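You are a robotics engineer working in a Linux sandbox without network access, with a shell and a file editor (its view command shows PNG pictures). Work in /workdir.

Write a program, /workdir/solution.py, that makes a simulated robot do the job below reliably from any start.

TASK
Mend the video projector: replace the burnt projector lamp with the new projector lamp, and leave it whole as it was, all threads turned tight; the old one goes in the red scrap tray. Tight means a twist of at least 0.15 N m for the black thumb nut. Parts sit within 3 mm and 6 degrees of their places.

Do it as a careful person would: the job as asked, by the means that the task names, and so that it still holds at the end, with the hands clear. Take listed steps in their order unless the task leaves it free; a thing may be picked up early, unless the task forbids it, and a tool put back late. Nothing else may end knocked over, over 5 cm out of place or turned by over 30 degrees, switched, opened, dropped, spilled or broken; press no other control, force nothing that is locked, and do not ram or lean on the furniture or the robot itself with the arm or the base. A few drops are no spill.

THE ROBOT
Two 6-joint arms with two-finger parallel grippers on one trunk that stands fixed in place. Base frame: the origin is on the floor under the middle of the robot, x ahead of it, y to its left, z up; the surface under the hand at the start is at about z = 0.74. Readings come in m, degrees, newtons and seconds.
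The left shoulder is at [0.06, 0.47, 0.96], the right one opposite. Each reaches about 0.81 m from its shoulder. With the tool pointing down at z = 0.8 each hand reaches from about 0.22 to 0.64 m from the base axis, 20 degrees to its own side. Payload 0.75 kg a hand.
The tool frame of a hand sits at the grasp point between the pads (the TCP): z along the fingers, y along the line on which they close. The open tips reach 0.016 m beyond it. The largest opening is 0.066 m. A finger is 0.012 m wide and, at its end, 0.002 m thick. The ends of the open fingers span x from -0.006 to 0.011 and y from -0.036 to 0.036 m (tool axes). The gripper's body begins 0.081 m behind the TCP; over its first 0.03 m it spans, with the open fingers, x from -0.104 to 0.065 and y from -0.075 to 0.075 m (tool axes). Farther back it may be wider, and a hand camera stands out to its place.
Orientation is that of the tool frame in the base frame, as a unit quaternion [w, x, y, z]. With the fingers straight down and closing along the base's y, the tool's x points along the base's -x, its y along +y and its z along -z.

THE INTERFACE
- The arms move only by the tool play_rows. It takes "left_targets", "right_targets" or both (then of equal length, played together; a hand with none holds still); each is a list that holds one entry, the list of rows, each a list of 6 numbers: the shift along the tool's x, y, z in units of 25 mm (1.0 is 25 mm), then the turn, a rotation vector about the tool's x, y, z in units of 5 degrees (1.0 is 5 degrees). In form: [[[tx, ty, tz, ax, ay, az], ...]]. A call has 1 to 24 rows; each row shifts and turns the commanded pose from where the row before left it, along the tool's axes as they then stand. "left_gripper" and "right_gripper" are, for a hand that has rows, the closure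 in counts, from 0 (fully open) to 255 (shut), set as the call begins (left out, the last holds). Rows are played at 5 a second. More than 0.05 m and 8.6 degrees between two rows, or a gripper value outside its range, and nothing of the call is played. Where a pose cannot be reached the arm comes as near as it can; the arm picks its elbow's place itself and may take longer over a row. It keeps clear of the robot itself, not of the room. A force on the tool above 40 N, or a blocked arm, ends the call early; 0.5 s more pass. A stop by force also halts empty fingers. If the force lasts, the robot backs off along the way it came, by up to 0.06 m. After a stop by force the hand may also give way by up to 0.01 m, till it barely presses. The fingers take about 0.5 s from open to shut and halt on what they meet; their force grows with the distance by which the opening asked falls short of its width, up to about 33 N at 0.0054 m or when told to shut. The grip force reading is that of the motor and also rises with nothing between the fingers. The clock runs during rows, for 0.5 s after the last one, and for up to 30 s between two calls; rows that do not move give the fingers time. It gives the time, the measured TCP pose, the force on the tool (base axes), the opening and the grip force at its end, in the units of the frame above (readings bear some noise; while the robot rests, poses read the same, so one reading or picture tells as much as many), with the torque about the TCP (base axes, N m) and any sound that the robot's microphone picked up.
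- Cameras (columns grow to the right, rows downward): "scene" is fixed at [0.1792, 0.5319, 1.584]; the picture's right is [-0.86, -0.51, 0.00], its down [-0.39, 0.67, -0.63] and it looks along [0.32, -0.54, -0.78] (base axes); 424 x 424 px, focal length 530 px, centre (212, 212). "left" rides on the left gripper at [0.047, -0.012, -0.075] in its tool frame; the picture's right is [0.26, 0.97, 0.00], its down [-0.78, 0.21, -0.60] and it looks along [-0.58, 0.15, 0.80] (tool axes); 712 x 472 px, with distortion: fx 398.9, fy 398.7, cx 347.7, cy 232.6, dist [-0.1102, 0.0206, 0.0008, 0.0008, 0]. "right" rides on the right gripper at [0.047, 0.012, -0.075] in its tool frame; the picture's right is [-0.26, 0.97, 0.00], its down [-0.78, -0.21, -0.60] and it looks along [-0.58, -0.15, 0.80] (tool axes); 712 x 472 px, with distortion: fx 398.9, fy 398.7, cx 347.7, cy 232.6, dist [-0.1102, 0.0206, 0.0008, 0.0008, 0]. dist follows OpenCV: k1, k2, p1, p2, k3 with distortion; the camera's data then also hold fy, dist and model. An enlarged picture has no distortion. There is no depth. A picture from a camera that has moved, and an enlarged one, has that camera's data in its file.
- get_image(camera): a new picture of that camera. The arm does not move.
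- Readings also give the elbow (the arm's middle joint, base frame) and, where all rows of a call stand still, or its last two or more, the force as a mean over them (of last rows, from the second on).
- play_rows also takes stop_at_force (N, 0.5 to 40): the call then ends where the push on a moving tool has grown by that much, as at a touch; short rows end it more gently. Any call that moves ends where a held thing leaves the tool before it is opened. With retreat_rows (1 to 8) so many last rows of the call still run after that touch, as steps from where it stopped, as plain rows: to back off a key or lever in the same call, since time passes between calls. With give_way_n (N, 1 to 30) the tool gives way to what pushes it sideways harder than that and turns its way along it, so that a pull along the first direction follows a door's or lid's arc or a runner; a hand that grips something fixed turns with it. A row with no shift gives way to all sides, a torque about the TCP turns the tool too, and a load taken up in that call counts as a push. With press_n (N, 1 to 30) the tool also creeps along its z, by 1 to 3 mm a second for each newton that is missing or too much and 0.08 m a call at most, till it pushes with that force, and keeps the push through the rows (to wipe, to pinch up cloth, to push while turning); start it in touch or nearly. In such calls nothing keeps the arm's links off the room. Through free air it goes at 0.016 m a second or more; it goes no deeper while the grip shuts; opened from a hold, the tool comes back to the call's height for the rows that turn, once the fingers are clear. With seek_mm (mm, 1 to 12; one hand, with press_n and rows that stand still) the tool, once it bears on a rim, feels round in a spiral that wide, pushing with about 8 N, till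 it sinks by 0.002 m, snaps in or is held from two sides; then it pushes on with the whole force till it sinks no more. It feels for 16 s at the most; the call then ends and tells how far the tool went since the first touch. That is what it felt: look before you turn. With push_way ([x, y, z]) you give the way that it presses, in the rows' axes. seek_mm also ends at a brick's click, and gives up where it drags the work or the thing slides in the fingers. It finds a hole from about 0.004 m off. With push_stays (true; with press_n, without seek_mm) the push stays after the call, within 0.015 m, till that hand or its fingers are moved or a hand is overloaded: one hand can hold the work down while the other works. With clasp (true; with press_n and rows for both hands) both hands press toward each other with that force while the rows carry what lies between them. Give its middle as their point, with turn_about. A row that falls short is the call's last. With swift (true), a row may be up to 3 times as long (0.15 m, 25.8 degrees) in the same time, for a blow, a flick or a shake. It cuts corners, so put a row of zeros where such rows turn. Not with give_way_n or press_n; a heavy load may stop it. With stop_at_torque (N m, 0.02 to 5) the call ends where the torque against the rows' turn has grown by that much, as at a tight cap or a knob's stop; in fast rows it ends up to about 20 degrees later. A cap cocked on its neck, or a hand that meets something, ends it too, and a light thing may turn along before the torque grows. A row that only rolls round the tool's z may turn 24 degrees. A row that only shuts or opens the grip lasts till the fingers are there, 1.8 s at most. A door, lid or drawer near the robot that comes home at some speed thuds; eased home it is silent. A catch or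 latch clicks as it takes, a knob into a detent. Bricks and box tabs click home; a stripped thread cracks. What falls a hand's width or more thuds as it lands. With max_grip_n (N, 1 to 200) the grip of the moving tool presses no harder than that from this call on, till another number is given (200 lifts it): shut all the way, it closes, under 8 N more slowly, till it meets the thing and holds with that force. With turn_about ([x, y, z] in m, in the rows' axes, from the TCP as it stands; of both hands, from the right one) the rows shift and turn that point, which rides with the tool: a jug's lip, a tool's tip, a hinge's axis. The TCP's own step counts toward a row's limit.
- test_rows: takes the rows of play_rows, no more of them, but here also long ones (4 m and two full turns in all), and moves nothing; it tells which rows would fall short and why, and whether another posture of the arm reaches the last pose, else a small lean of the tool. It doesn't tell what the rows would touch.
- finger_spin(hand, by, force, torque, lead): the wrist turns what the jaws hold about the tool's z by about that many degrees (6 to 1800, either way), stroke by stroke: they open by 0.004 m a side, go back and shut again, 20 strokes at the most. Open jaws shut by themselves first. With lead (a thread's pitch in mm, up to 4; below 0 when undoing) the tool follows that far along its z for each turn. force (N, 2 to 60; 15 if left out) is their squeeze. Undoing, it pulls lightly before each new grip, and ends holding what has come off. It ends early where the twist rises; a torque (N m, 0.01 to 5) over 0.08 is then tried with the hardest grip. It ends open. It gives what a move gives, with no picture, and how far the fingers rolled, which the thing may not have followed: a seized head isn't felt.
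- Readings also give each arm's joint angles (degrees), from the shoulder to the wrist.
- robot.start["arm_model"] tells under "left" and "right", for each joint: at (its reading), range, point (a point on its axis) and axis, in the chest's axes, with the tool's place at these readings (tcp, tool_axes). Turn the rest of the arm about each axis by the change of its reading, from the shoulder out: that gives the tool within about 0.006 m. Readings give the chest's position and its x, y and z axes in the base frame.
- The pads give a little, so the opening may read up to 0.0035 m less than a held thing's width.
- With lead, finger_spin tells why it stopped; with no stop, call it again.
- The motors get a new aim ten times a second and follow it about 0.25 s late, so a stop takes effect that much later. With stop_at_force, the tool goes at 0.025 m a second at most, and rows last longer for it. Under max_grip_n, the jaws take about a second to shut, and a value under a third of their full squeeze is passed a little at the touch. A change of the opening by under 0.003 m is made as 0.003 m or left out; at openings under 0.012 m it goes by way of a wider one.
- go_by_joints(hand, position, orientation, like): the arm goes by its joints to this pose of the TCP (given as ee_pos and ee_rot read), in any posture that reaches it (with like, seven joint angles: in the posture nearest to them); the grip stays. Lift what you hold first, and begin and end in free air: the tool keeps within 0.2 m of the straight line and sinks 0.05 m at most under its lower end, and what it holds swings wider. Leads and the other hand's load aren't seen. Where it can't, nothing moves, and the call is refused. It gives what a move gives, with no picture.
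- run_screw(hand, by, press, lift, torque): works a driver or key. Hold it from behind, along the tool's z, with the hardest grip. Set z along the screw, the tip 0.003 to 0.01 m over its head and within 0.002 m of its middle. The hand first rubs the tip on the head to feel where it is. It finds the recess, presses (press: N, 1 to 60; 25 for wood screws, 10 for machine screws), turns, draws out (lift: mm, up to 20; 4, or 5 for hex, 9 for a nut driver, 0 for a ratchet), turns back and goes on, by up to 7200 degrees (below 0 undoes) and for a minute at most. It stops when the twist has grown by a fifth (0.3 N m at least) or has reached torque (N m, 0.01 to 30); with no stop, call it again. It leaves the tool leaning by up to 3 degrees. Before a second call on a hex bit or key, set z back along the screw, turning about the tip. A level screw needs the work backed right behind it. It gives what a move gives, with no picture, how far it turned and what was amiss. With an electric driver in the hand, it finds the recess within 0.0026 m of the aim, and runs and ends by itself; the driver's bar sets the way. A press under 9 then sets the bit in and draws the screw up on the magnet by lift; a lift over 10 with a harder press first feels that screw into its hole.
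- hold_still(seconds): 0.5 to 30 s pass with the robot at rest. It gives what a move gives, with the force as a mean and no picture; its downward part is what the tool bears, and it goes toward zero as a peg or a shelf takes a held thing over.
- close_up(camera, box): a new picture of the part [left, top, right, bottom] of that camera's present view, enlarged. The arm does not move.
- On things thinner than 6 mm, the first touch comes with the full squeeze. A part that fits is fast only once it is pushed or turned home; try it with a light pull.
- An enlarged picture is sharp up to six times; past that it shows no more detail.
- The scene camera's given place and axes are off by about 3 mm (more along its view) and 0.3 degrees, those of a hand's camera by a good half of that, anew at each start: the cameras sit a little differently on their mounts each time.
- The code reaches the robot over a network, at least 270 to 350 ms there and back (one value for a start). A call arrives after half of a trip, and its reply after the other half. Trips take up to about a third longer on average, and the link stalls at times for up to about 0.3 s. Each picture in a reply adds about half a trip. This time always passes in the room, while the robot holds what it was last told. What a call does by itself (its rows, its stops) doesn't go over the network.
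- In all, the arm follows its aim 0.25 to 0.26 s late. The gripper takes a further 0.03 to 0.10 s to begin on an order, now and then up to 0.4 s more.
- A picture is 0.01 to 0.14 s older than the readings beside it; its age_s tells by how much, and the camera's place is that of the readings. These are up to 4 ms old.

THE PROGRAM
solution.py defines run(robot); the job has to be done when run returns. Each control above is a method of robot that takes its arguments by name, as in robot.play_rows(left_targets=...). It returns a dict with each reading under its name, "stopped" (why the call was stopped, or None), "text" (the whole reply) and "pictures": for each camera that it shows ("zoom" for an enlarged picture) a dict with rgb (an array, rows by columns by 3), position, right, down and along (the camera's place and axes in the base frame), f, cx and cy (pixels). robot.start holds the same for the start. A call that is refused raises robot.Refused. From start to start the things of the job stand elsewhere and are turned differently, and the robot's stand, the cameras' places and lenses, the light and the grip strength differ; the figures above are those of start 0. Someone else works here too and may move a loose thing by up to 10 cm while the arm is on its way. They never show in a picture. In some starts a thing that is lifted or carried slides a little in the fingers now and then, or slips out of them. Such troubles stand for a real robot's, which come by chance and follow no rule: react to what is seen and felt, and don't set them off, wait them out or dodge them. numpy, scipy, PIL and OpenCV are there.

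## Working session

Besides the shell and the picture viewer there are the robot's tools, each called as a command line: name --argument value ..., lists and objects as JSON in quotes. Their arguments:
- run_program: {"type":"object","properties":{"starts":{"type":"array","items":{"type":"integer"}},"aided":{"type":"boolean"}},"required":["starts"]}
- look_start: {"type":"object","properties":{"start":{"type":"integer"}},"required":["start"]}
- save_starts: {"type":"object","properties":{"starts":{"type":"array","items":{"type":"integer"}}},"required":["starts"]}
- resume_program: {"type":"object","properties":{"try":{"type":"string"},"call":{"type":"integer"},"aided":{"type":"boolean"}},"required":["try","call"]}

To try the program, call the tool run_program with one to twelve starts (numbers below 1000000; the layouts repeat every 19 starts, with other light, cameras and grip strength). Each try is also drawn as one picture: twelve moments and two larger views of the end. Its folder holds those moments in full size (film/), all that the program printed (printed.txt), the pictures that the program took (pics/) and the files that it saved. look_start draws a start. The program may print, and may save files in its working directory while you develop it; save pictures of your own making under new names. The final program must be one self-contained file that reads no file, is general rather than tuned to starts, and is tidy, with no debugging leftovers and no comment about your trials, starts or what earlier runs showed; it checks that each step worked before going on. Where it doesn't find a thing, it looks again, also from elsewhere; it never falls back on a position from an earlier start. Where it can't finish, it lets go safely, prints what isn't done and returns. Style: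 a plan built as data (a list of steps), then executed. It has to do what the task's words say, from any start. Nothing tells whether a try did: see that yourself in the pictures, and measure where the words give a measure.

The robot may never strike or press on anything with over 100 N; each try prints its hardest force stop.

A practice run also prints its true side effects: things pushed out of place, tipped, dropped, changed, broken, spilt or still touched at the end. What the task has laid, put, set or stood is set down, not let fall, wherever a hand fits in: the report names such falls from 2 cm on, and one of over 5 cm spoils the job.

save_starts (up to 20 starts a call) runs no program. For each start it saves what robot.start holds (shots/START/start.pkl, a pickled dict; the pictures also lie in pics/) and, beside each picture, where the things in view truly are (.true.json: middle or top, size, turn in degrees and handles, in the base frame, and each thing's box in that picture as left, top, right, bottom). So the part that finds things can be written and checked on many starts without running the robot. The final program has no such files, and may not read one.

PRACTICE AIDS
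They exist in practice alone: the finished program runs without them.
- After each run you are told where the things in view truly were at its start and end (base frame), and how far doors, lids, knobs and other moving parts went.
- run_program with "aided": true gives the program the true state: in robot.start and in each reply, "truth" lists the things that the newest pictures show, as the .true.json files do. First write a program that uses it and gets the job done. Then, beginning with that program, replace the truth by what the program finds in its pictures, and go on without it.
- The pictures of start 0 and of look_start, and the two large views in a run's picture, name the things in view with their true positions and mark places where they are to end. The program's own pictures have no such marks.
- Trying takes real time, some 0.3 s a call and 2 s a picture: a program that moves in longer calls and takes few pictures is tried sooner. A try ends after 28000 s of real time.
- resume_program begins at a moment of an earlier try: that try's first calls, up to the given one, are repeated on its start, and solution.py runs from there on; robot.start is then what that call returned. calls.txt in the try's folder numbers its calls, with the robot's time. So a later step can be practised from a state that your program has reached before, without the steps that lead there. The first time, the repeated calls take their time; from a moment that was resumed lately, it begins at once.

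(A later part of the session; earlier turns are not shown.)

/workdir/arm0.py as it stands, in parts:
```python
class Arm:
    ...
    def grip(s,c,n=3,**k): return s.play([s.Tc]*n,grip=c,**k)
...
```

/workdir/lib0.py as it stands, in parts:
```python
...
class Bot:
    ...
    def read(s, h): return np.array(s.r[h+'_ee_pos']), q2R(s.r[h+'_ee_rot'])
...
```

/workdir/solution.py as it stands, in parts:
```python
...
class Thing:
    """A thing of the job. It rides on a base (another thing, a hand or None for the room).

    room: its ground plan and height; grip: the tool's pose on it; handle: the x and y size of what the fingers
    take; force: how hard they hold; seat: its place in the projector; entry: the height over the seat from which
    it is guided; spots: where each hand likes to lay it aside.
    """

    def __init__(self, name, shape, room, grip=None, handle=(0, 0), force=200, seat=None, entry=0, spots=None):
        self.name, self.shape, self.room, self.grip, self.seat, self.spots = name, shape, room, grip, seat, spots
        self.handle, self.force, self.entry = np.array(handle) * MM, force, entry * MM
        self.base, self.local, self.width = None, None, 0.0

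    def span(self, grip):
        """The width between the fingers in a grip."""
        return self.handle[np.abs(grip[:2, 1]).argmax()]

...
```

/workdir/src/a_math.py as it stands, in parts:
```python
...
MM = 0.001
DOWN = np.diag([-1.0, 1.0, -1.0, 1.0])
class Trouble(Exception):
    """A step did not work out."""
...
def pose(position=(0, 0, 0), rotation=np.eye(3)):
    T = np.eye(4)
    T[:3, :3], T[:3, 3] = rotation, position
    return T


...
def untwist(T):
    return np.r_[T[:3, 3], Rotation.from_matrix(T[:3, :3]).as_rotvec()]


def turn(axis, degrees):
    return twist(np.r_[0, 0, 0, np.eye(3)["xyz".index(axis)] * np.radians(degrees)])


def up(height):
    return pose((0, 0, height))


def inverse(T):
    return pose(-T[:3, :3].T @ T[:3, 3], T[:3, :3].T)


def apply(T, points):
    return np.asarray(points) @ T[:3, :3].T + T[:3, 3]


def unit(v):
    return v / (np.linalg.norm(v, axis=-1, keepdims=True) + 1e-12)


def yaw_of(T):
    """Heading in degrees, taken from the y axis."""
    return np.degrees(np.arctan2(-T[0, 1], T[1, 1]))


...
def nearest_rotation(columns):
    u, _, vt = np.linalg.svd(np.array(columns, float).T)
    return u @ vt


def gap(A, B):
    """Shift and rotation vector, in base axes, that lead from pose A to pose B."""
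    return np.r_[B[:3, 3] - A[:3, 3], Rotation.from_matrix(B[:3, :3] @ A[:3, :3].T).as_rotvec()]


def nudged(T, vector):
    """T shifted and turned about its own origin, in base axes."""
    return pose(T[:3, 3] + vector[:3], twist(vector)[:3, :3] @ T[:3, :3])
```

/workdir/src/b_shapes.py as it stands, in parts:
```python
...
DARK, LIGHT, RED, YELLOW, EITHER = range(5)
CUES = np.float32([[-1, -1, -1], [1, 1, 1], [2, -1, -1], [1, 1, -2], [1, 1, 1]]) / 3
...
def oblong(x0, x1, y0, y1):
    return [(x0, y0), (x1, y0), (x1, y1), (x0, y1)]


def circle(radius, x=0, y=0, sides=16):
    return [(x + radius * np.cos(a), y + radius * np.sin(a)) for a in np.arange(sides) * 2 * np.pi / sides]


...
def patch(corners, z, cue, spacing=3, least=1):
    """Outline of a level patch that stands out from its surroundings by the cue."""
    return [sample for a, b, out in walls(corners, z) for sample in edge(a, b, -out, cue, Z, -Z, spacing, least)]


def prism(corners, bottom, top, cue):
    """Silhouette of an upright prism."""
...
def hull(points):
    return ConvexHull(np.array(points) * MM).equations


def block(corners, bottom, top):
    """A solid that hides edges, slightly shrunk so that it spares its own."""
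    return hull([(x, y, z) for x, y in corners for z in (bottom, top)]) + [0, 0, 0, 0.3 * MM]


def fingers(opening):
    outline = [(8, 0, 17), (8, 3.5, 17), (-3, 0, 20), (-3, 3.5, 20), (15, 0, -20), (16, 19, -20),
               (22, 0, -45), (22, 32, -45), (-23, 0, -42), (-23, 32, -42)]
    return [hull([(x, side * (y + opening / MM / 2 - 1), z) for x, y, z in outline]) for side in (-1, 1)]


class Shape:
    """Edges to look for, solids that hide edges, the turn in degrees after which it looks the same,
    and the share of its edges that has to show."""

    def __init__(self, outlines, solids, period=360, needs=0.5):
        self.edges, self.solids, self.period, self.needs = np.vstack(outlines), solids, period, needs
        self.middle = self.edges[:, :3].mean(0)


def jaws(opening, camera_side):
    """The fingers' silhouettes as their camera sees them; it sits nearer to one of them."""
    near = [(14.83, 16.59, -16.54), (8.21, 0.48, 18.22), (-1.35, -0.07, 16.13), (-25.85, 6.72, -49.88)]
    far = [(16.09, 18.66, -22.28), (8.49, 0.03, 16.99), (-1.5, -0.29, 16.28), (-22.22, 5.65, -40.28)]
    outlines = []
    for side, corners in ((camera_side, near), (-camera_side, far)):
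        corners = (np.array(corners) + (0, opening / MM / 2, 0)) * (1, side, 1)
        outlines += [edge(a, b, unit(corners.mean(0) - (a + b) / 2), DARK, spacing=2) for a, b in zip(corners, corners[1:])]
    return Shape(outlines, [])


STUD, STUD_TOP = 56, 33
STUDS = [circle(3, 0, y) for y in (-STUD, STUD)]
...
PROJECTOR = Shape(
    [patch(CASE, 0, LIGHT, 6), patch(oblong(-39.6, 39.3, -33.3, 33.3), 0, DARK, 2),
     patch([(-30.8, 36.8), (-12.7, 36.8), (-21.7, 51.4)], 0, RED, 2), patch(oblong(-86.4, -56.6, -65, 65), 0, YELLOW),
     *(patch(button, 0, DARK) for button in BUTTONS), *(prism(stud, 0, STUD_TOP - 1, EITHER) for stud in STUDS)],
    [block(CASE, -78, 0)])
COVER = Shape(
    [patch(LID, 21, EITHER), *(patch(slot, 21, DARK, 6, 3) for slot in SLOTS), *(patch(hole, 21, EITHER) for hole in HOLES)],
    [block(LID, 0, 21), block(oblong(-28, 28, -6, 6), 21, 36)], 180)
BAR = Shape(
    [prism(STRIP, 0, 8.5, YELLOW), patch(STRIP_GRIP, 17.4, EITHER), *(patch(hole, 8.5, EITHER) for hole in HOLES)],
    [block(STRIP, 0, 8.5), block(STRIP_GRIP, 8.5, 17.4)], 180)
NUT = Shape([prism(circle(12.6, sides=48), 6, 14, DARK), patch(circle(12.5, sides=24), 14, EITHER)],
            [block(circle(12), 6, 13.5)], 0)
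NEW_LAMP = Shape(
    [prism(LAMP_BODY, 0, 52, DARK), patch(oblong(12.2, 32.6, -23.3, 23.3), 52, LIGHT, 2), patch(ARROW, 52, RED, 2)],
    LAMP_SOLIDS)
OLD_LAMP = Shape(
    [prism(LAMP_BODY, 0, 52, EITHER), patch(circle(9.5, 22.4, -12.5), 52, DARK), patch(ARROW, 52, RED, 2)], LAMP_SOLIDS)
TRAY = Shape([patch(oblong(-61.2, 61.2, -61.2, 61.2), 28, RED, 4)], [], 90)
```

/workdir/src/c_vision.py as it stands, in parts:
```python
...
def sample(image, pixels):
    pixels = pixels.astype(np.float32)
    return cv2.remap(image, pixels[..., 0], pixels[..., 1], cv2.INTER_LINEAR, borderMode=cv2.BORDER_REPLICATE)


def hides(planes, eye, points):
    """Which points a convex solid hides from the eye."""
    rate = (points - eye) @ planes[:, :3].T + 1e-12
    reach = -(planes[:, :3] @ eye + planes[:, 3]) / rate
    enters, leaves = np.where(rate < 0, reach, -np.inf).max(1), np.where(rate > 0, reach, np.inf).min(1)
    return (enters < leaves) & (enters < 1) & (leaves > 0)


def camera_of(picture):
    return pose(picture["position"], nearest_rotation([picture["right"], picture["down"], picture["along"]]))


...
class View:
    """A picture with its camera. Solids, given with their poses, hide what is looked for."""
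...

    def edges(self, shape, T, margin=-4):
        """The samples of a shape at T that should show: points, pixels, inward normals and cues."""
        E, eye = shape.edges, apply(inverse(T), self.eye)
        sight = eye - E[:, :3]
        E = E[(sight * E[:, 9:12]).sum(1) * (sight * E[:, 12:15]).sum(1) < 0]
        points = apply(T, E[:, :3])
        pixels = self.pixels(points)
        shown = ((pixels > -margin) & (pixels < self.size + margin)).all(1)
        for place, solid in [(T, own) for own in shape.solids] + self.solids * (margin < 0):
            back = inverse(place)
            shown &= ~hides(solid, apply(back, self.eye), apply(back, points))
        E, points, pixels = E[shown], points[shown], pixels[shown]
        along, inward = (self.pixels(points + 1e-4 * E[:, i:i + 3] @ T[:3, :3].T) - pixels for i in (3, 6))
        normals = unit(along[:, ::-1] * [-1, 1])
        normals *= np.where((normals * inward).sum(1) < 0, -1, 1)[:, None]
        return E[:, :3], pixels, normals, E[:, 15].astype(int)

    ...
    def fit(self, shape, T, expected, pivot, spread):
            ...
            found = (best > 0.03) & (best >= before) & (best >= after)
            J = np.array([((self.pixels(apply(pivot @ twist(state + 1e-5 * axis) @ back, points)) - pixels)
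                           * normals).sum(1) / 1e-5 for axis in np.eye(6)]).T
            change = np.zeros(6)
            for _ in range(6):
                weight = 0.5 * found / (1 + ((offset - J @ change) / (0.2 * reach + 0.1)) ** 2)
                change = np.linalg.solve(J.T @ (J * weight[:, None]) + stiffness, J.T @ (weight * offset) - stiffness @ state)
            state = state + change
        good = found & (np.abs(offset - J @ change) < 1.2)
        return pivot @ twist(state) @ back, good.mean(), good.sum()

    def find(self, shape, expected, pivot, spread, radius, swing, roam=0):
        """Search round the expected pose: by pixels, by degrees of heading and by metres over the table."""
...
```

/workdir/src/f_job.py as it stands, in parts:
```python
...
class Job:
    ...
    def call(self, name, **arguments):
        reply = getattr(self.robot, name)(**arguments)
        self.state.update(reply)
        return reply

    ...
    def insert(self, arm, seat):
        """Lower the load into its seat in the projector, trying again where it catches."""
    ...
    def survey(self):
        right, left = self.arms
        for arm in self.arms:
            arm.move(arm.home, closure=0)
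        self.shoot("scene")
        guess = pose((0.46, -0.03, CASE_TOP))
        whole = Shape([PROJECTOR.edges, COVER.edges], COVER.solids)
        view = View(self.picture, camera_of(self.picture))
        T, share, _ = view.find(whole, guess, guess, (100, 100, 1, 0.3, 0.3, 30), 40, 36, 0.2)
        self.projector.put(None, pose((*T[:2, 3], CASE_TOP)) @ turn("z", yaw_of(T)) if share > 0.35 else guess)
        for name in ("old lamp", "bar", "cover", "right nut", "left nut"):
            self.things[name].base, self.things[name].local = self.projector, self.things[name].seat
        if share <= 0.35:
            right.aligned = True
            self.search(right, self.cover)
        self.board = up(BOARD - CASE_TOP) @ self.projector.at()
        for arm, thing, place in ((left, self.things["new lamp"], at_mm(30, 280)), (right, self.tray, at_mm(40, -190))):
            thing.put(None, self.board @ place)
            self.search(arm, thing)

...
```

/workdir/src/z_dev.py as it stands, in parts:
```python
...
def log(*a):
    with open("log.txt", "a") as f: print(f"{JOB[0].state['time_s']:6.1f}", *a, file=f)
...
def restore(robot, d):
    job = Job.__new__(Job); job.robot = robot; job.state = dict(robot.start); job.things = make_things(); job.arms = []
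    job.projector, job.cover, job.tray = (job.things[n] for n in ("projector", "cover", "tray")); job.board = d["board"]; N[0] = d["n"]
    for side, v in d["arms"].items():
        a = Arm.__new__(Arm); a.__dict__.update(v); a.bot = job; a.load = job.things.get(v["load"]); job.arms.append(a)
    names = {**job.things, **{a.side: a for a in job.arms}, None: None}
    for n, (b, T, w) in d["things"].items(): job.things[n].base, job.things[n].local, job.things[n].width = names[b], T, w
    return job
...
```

View /workdir/tmp/a.png

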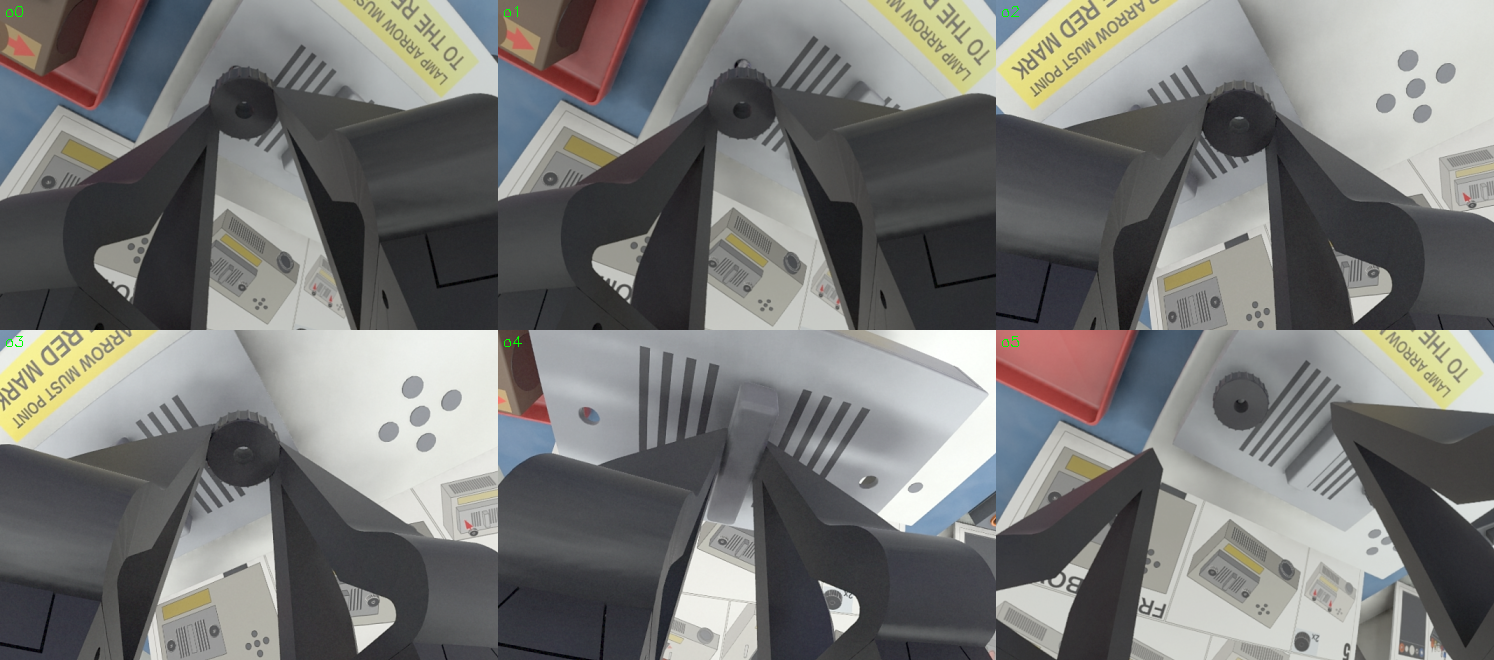

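```bash
cd /workdir; cp -r src tmp/src_019; python3 - <<'E'
import re
def sub(f,a,b):
    s=open(f).read(); assert s.count(a)==1,(f,a,s.count(a)); open(f,'w').write(s.replace(a,b))
B='src/b_shapes.py'
s=open(B).read()
a=s.index('def fingers(opening):'); b=s.index('def jaws(')
s=s[:a]+'''def fingers(opening):
    """The fingers and their bases as solids."""
    finger = [(8, 0, 17), (8, 3.5, 17), (-3, 0, 20), (-3, 3.5, 20), (15, 0, -20), (16, 19, -20),
              (22, 0, -45), (22, 32, -45), (-23, 0, -42), (-23, 32, -42)]
    base = [(x, y, z) for x, z in circle(20, 3, -45, 12) + [(-30, -75), (25, -75)] for y in (8, 55)]
    return [hull([(x, side * (y + opening / MM / 2 - 1), z) for x, y, z in part])
            for part in (finger, base) for side in (-1, 1)]


def underside(opening):
    """Points of the hand that touch first on its way down: fingers, their bases, camera and body."""
    half = opening / MM / 2
    layers = [(17, -6, 11, half + 4), (0, -12, 14, half + 12), (-25, -22, 24, half + 42), (-62, 30, 80, 35), (-81, -104, 65, 75)]
    return np.array([(x, y, z) for z, x0, x1, y1 in layers for x in np.linspace(x0, x1, int((x1 - x0) / 10) + 2)
                     for y in np.linspace(-y1, y1, int(y1 / 5) + 2)]) * MM


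class Shape:
    """Edges to look for, solids that hide edges, the turn in degrees after which it looks the same,
    and points of it that are red."""

    def __init__(self, outlines, solids, period=360, red=()):
        self.edges, self.solids, self.period = np.vstack(outlines), solids, period
        self.middle, self.red = self.edges[:, :3].mean(0), np.reshape(red, (-1, 3)) * MM


'''+s[b:]
open(B,'w').write(s)
sub(B,'''NUT = Shape([prism(circle(12.6, sides=48), 6, 14, DARK), patch(circle(12.5, sides=24), 14, EITHER)],
            [block(circle(12), 6, 13.5)], 0)''','''NUT = Shape([prism(circle(12.6, sides=48), 6, 14, DARK), patch(circle(3.3), 14, DARK)], [block(circle(12), 6, 13.5)], 0)''')
sub(B,'''TRAY = Shape([patch(oblong(-61.2, 61.2, -61.2, 61.2), 28, RED, 4)], [], 90)''','''TRAY = Shape([patch(oblong(-61.2, 61.2, -61.2, 61.2), 28, RED, 4)], [], 90, [(x, y, 25) for x, y in circle(55, sides=32)])''')
C='src/c_vision.py'
sub(C,'''    def edges(self, shape, T, margin=-4):
        """The samples of a shape at T that should show: points, pixels, inward normals and cues."""
        E, eye = shape.edges, apply(inverse(T), self.eye)
        sight = eye - E[:, :3]
        E = E[(sight * E[:, 9:12]).sum(1) * (sight * E[:, 12:15]).sum(1) < 0]
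        points = apply(T, E[:, :3])
        pixels = self.pixels(points)
        shown = ((pixels > -margin) & (pixels < self.size + margin)).all(1)
        for place, solid in [(T, own) for own in shape.solids] + self.solids * (margin < 0):
            back = inverse(place)
            shown &= ~hides(solid, apply(back, self.eye), apply(back, points))
        E, points, pixels = E[shown], points[shown], pixels[shown]
''','''    def shows(self, points, solids, margin=-4):
        pixels = self.pixels(points)
        shown = ((pixels > -margin) & (pixels < self.size + margin)).all(1)
        for place, solid in solids:
            back = inverse(place)
            shown &= ~hides(solid, apply(back, self.eye), apply(back, points))
        return shown

    def lacks_red(self, shape, T):
        points = apply(T, shape.red)
        pixels = self.pixels(points)[self.shows(points, self.solids)]
        return len(pixels) > 0 and np.median(np.log(sample(self.image, pixels[None])) @ CUES[RED]) < 0.3

    def edges(self, shape, T, margin=-4):
        """The samples of a shape at T that should show: points, pixels, inward normals and cues."""
        E, eye = shape.edges, apply(inverse(T), self.eye)
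        sight = eye - E[:, :3]
        E = E[(sight * E[:, 9:12]).sum(1) * (sight * E[:, 12:15]).sum(1) < 0]
        E = E[self.shows(apply(T, E[:, :3]), [(T, own) for own in shape.solids] + self.solids * (margin < 0), margin)]
        points = apply(T, E[:, :3])
        pixels = self.pixels(points)
''')
sub(C,'''        good = found & (np.abs(offset - J @ change) < 1.2)
        return pivot @ twist(state) @ back, good.mean(), good.sum()''','''        T = pivot @ twist(state) @ back
        good = found & (np.abs(offset - J @ change) < 1.2) & (not self.lacks_red(shape, T))
        return T, good.mean(), good.sum()''')
E
cat > src/d_arm.py <<'E'

# ---------------------------------------------------------------- arms

JOINTS = [0, 1, 3, 4, 5, 6]
FRICTION = np.radians([0.2, 0.55, 0.35, 0.1, 0.1, 0.3])
WEIGHTLESS = np.array([1, 0, 0, 0, 0, 1], bool)
LEVER = np.array([1, 1, 1, 0.3, 0.3, 0.3])
STRAIGHT = np.radians(30)
WRIST_LIMIT = 163
TOUCH = 5
TCP = np.zeros(3)


class Arm:
    """One arm. Its poses are true ones: the readings, put right by what its camera has shown.

    The joints rest short of their aim, so each aim leads the wanted angle by the joint's friction
    and by what the readings have shown to be missing.
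    """

    def __init__(self, bot, side):
        self.bot, self.side = bot, side
        start = bot.robot.start
        model = start["arm_model"][side]
        chest = pose(start["chest position"], nearest_rotation(start["chest axes"]))
        self.zero = np.radians(model["at"])[JOINTS]
        self.limits = np.radians(model["range"])[JOINTS]
        self.points = apply(chest, model["point"])[JOINTS]
        self.axes = unit(np.array(model["axis"]) @ chest[:3, :3].T)[JOINTS]
        self.tool = chest @ pose(model["tcp"], nearest_rotation(model["tool_axes"]))
        self.roll_sign = np.sign(self.axes[5] @ self.tool[:3, 2])
        self.sent, self.q = self.reading(), self.joints()
        self.home = pose((0.33, np.sign(self.points[0][1]) * 0.42, 1.02)) @ DOWN
        self.error, self.lead, self.sense = np.zeros((3, 6))
        self.sighted, self.aligned, self.load = None, False, None
        self.mount, self.calibrated = inverse(self.reading()) @ camera_of(start["pictures"][side]), False
        self.calibrate(start["pictures"][side])

    def calibrate(self, picture):
        """Find the camera's true place on the hand from how it sees the open fingers."""
        shape, view = jaws(self.get("grip_width"), np.sign(self.mount[1, 3])), View(picture, self.mount)
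        seen, share, _ = view.find(shape, np.eye(4), self.mount, (3, 3, 5, 0.2, 0.2, 0.2), 36, 0)
        if share > 0.6:
            self.mount, self.calibrated = inverse(seen) @ self.mount, True

    # ------------------------------------------------------------ kinematics

    def forward(self, q):
        """Tool pose as read, and its Jacobian."""
        T, axes, points = np.eye(4), [], []
        for axis, point, angle in zip(self.axes, self.points, q - self.zero):
            axes.append(T[:3, :3] @ axis)
            points.append(apply(T, point))
            R = cv2.Rodrigues(axis * angle)[0]
            T = T @ pose(point - R @ point, R)
        T = T @ self.tool
        return T, np.vstack([np.cross(axes, T[:3, 3] - np.array(points)).T, np.array(axes).T])

    def solve(self, T, q, straight=STRAIGHT):
        """Joint angles near q for the read pose T; the tool leans where the elbow would get too straight."""
        q, weights = q.copy(), LEVER ** 2
        for _ in range(50):
            now, J = self.forward(q)
            J, miss = J * weights[:, None], gap(now, T) * weights
            step = np.linalg.solve(J.T @ J + 1e-8 * np.eye(6), J.T @ miss)
            if q[2] + step[2] < straight:
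                bend = max(straight - q[2], -0.3)
                step = np.insert(np.linalg.lstsq(np.delete(J, 2, 1), miss - J[:, 2] * bend, rcond=None)[0], 2, bend)
            q += step / max(1, np.abs(step).max() / 0.3)
            if np.abs(step).max() < 1e-5:
                break
        return q

    def get(self, name):
        return self.bot.state[f"{self.side}_{name}"]

    def reading(self):
        return pose(self.get("ee_pos"), Rotation.from_quat(np.roll(self.get("ee_rot"), -1)).as_matrix())

    def joints(self):
        return self.solve(self.reading(), np.radians(self.get("joint angles"))[JOINTS], 0.1)

    def outward(self, T):
        """The turn from straight ahead to the direction in which a pose lies from the shoulder."""
        x, y = T[:2, 3] - self.points[0][:2]
        return turn("z", np.degrees(np.arctan2(y, x)))

    def distance(self, T):
        return np.linalg.norm(T[:2, 3] - self.points[0][:2])

    def corrected(self, T, way=1):
        """The true pose for a read one, or the other way round. The error swings with the arm."""
        return nudged(T, way * (self.error.reshape(2, 3) @ self.outward(T)[:3, :3].T).ravel())

    def believe(self, T):
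        """Take T as the tool's true pose."""
        self.error = (gap(self.reading(), T).reshape(2, 3) @ self.outward(self.reading())[:3, :3]).ravel()

    def at(self):
        return self.corrected(self.reading())

    def goal(self):
        return self.corrected(self.forward(self.q)[0])

    def joints_for(self, T, near):
        return self.solve(self.corrected(T, -1), near)

    def roll_for(self, T):
        return (yaw_of(self.outward(T)) - yaw_of(T) + 180) % 360 - 180

    def strain(self, T):
        """Degrees by which the pose T takes the joints past their comfortable range."""
        roll = self.roll_for(T)
        T = T @ turn("z", -roll)
        q = self.joints_for(T, self.joints_for(pose(T[:3, 3]) @ self.outward(T) @ DOWN, self.zero))
        miss = np.linalg.norm(gap(self.corrected(self.forward(q)[0]), T) * LEVER)
        room = np.degrees(np.minimum(q - self.limits[:, 0], self.limits[:, 1] - q)[:5].min())
        return max(38 - np.degrees(q[2]) + 0.6 * miss / MM, 8 - room, abs(roll) - WRIST_LIMIT + 8, 0)

    def wrist(self):
        """Roll of the wrist about the tool's z, in degrees."""
        return np.degrees(self.q[5]) * self.roll_sign

    def twist(self):
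        """Torque with which the wrist turns clockwise, its own friction included."""
        return -np.dot(self.get("moment"), self.reading()[:3, 2])

    # ------------------------------------------------------------ motion

    def send(self, aims, closure=None, **options):
        """Play commanded poses as rows; gives the reason of a stop, or None."""
        if closure is not None:
            options[f"{self.side}_gripper"] = int(closure)
        rows = []
        for aim in aims:
            step = untwist(inverse(self.sent) @ aim)
            limit = 23.95 if np.abs(step[:5]).max() < 1e-7 else 8.5
            count = int(max(np.linalg.norm(step[:3]) / 0.049, np.degrees(np.linalg.norm(step[3:])) / limit)) + 1
            for i in range(count):
                shift = twist(step * i / count)[:3, :3].T @ step[:3]
                rows.append(np.round(np.r_[shift / 0.025, np.degrees(step[3:]) / 5] / count, 6).tolist())
            self.sent = aim
        for first in range(0, len(rows), 24):
            reply = self.bot.call("play_rows", **{f"{self.side}_targets": [rows[first:first + 24]]}, **options)
            if "now the measured" in reply["text"]:
                self.sent = self.reading()
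            if reply["stopped"]:
                self.q, self.sense = self.joints(), np.zeros(6)
                return reply["stopped"]
        return None

    def aim(self):
        return self.forward(self.q + self.lead + FRICTION * self.sense)[0]

    def route(self, T, step):
        """Joint angles along a straight line to T, turning the way round that the wrist allows."""
        start = self.goal()
        shift = T[:3, 3] - start[:3, 3]
        short = (yaw_of(T) - yaw_of(start) + 180) % 360 - 180
        for swing in (short, short - 360 * np.sign(short)):
            rest = gap(start, turn("z", -swing) @ T)[3:]
            angle = np.hypot(swing, np.degrees(np.linalg.norm(rest)))
            count = int(np.ceil(max(np.linalg.norm(shift) / step, angle / 7, 1)))
            path = [self.q]
            for t in np.arange(1, count + 1) / count:
                R = (turn("z", swing * t) @ nudged(start, np.r_[0, 0, 0, rest * t]))[:3, :3]
                path.append(self.joints_for(pose(start[:3, 3] + shift * t, R), path[-1]))
            if abs(np.degrees(path[-1][5])) < WRIST_LIMIT + 14:
                break
        return path[1:]

    def move(self, T, step=0.03, closure=None):
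        """Move through free air."""
        path, aims = self.route(T, step), []
        moving = np.ptp([self.q] + path, axis=0) > np.radians(0.3)
        self.lead = np.where(moving & WEIGHTLESS, 0, self.lead)
        for q in path:
            self.q, self.sense = q, np.where(moving, np.sign(q - self.q), self.sense)
            aims.append(self.aim())
        stopped = self.send(aims + aims[-1:], closure)
        if stopped:
            raise Trouble(f"the {self.side} arm was {stopped}")

    def steer(self, T, point=None, step=3 * MM):
        """One step from where the tool truly is toward T. Given a point that rides with the tool, the wrist alone
        brings it over its place, and the heavy joints only see to the height."""
        now, q = self.at(), self.joints()
        miss = gap(now, T)
        wanted = self.solve(nudged(self.reading(), miss if point is None else miss * np.eye(6)[2]), q, min(q[2], STRAIGHT))
        if point is not None:
            J = self.forward(q)[1]
            J[:3] += np.cross(J[3:].T, now[:3, :3] @ point).T
            wanted[3:] += np.linalg.solve(J[[0, 1, 5], 3:], np.r_[(apply(T, point) - apply(now, point))[:2], miss[5]])
        self.sense = np.where(np.abs(wanted - q) > np.radians(0.1), np.sign(wanted - q), self.sense)
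        start, aims = self.q + self.lead, []
        for t in np.linspace(0, 0.87, int(np.linalg.norm(miss[:3]) / step) + 2)[1:]:
            self.q, self.lead = wanted, np.clip(start + t * (wanted - q) - wanted, -0.3, 0.3)
            aims.append(self.aim())
        return self.send(aims + aims[-1:])

    def lift_to(self, height):
        for _ in range(4):
            short = height - self.at()[2, 3]
            if short < 3 * MM:
                return
            if self.steer(up(1.15 * short) @ self.at(), step=10 * MM):
                break
        raise Trouble(f"the {self.side} hand doesn't come up")

    def settle(self, T, within, point=TCP):
        """Move to T in free air, and correct until a point that rides with the tool is over its place."""
        if np.linalg.norm(gap(self.at(), T) * LEVER) > 12 * MM:
            self.move(T, 0.008)
        for attempt in range(8):
            miss, turned = apply(T, point) - apply(self.at(), point), np.degrees(gap(self.at(), T)[3:])
            aside, level = np.linalg.norm(miss[:2]), abs(miss[2]) < 3.5 * MM
            rough = attempt < 3 and (aside > 4 * MM or np.linalg.norm(turned[:2]) > 1.5)
            if level and not rough and aside < within and abs(turned[2]) < within / MM:
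                return True
            if self.steer(up(-miss[2] * level) @ T, None if rough else point):
                break
        return False

    def sink(self, T, point=TCP, guided=0.0, beyond=0.0):
        """Lower the tool step by step to T, or beyond, until it bears on something. A point is kept over its place
        while it is higher than where something guides it. Gives the height over T at which it came to rest."""
        limit, lead = np.inf, self.lead
        for _ in range(25):
            height = self.at()[2, 3] - T[2, 3]
            if self.get("force")[2] > limit:
                self.q, self.lead = self.joints(), lead
                break
            if height < 1.2 * MM - beyond:
                break
            lead = self.q + self.lead - self.joints()
            to_go = height - guided if height > guided - 3 * MM else height
            step = min(max(0.7 * to_go, 2.8 * MM), 16 * MM, height + beyond + 0.7 * MM)
            if self.steer(up(height - step) @ T, point) if height > guided else self.steer(up(-step) @ self.at()):
                self.lead = lead
                break
            limit = min(limit, np.clip(self.get("force")[2], 1.5, 7) + TOUCH)
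        return self.at()[2, 3] - T[2, 3]

    def roll(self, degrees, wait=1, rate=23.9, **options):
        """Turn about the tool's z alone, after some still rows for the fingers."""
        self.sense = np.r_[np.zeros(5), self.sense[5]]
        start, count = self.aim(), int(abs(degrees) / rate) + 1
        aims = [start] * wait + [start @ turn("z", degrees * (i + 1) / count) for i in range(count)]
        self.q = self.q + np.r_[np.zeros(5), np.radians(degrees) * self.roll_sign]
        return self.send(aims, **options)

    def fingers(self, closure, rows=4, **options):
        return self.send([self.aim()] * rows, closure, **options)
E
cat > src/e_things.py <<'E'


# ---------------------------------------------------------------- things

BOARD, CASE_TOP = 0.752, 0.830
CLEAR_HEIGHT = CASE_TOP + 56 * MM
FINGERTIP = 17 * MM
HOVER, LOW = 45 * MM, 16 * MM
PITCH, THREAD = 1 * MM, 6 * MM
TIGHT = 0.15
MOST_LEAN = 21
WIDEST = 66 * MM


def at_mm(x, y, z=0):
    return pose(np.array([x, y, z]) * MM)


class Thing:
    """A thing of the job. It rides on a base (another thing, a hand or None for the room).

    boxes: the room that it takes (x range, y range, top); grip: the tool's pose on it; handle: the x and y size of
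    what the fingers take; force: how hard they hold; seat: its place in the projector; entry: the height over the
    seat from which it is guided; spots: where each hand likes to lay it aside.
    """

    def __init__(self, name, shape, boxes, grip=None, handle=(0, 0), force=200, seat=None, entry=0, spots=None):
        self.name, self.shape, self.boxes, self.grip, self.seat, self.spots = name, shape, boxes, grip, seat, spots
        self.handle, self.force, self.entry = np.array(handle) * MM, force, entry * MM
        self.base, self.local, self.width = None, None, 0.0

    @property
    def round(self):
        return self.shape.period == 0

    def span(self, grip):
        """The width between the fingers in a grip."""
        return self.handle[np.abs(grip[:2, 1]).argmax()]

    def opening(self, width):
        """How far the fingers open to pass it."""
        return max(width + 13 * MM, 38 * MM)

    @property
    def closure(self):
        return 255 * (1 - self.opening(self.width) / WIDEST)

    def at(self):
        return self.local if self.base is None else self.base.at() @ self.local

    def put(self, base, T):
        self.base, self.local = base, T if base is None else inverse(base.at()) @ T

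    def depth(self, points):
        """How far the deepest of some points lies within it, in mm; negative where they keep clear."""
        x, y, z = apply(inverse(self.at()), points).T / MM
        return max(np.min([x - x0, x1 - x, y - y0, y1 - y, top - z], axis=0).max() for x0, x1, y0, y1, top in self.boxes)


def make_things():
    lamp = dict(boxes=[(-35, 35, -29, 29, 67)], grip=at_mm(-22.7, 0, 71) @ DOWN @ turn("z", 90), handle=(11.5, 31),
                seat=at_mm(0, 0, -52), entry=52, spots={"right": (-165, 0), "left": (-165, 100)})
    nut = dict(shape=NUT, boxes=[(-13, 13, -13, 13, 14)], grip=at_mm(0, 0, 20) @ DOWN, handle=(25, 25), force=30,
               entry=6, spots={"right": (-180, -165), "left": (-180, 165)})
    things = [
        Thing("projector", PROJECTOR, [(-95, 94, -84, 194, 0), (-111, -90, 110, 180, 0), (-4, 4, -60, 60, STUD_TOP)]),
        Thing("tray", TRAY, [(-62, 62, -62, 62, 28)]),
        Thing("old lamp", OLD_LAMP, **lamp),
        Thing("new lamp", NEW_LAMP, **lamp),
        Thing("bar", BAR, [(-10, 10, -64, 64, 18)], at_mm(0, 0, 26) @ DOWN, handle=(13.8, 39.6),
              seat=at_mm(0, 0), entry=STUD_TOP, spots={"right": (-165, -30), "left": (-165, 30)}),
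        Thing("cover", COVER, [(-48, 48, -72, 72, 21), (-28, 28, -6, 6, 36)], at_mm(0, 0, 40.5) @ DOWN, handle=(56, 12),
              seat=at_mm(0, 0), entry=STUD_TOP - 18, spots={"right": (-90, -180), "left": (-150, 285)}),
        Thing("right nut", seat=at_mm(0, -STUD, 21), **nut),
        Thing("left nut", seat=at_mm(0, STUD, 21), **nut)]
    return {thing.name: thing for thing in things}
E
grep -n "spot\|grip" runs/019_start18/log.txt | tail -20
```

```text
81: 374.1   spot cover [ -90.0 -180.0]
86: 394.5   grip bar ('right', 3, 0)
90: 412.2   spot bar [-180.0   30.0]
95: 434.4   grip old lamp ('right', 0, 90)
96: 434.4   grip old lamp ('right', 0, 90)
115: 511.3   grip new lamp ('right', 0, 90)
116: 511.3   grip new lamp None
117: 511.3   grip new lamp ('left', 0, -90)
123: 538.1   grip new lamp ('right', 0, 90)
124: 538.1   spot new lamp [-165.0  135.0]
128: 564.2   grip new lamp ('right', 0, 90)
145: 650.9   grip bar ('right', 6, 0)
146: 650.9   grip bar ('right', 6, 0)
151: 678.5   grip bar ('right', 3, 0)
158: 710.1   grip bar ('right', 3, 0)
159: 710.1   grip bar ('right', 3, 0)
167: 728.1   grip bar ('right', 3, 0)
168: 728.1   grip bar ('right', 3, 0)
171: 737.4   grip bar ('right', 3, 0)
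174: 749.6   grip bar ('right', 3, 0)
```

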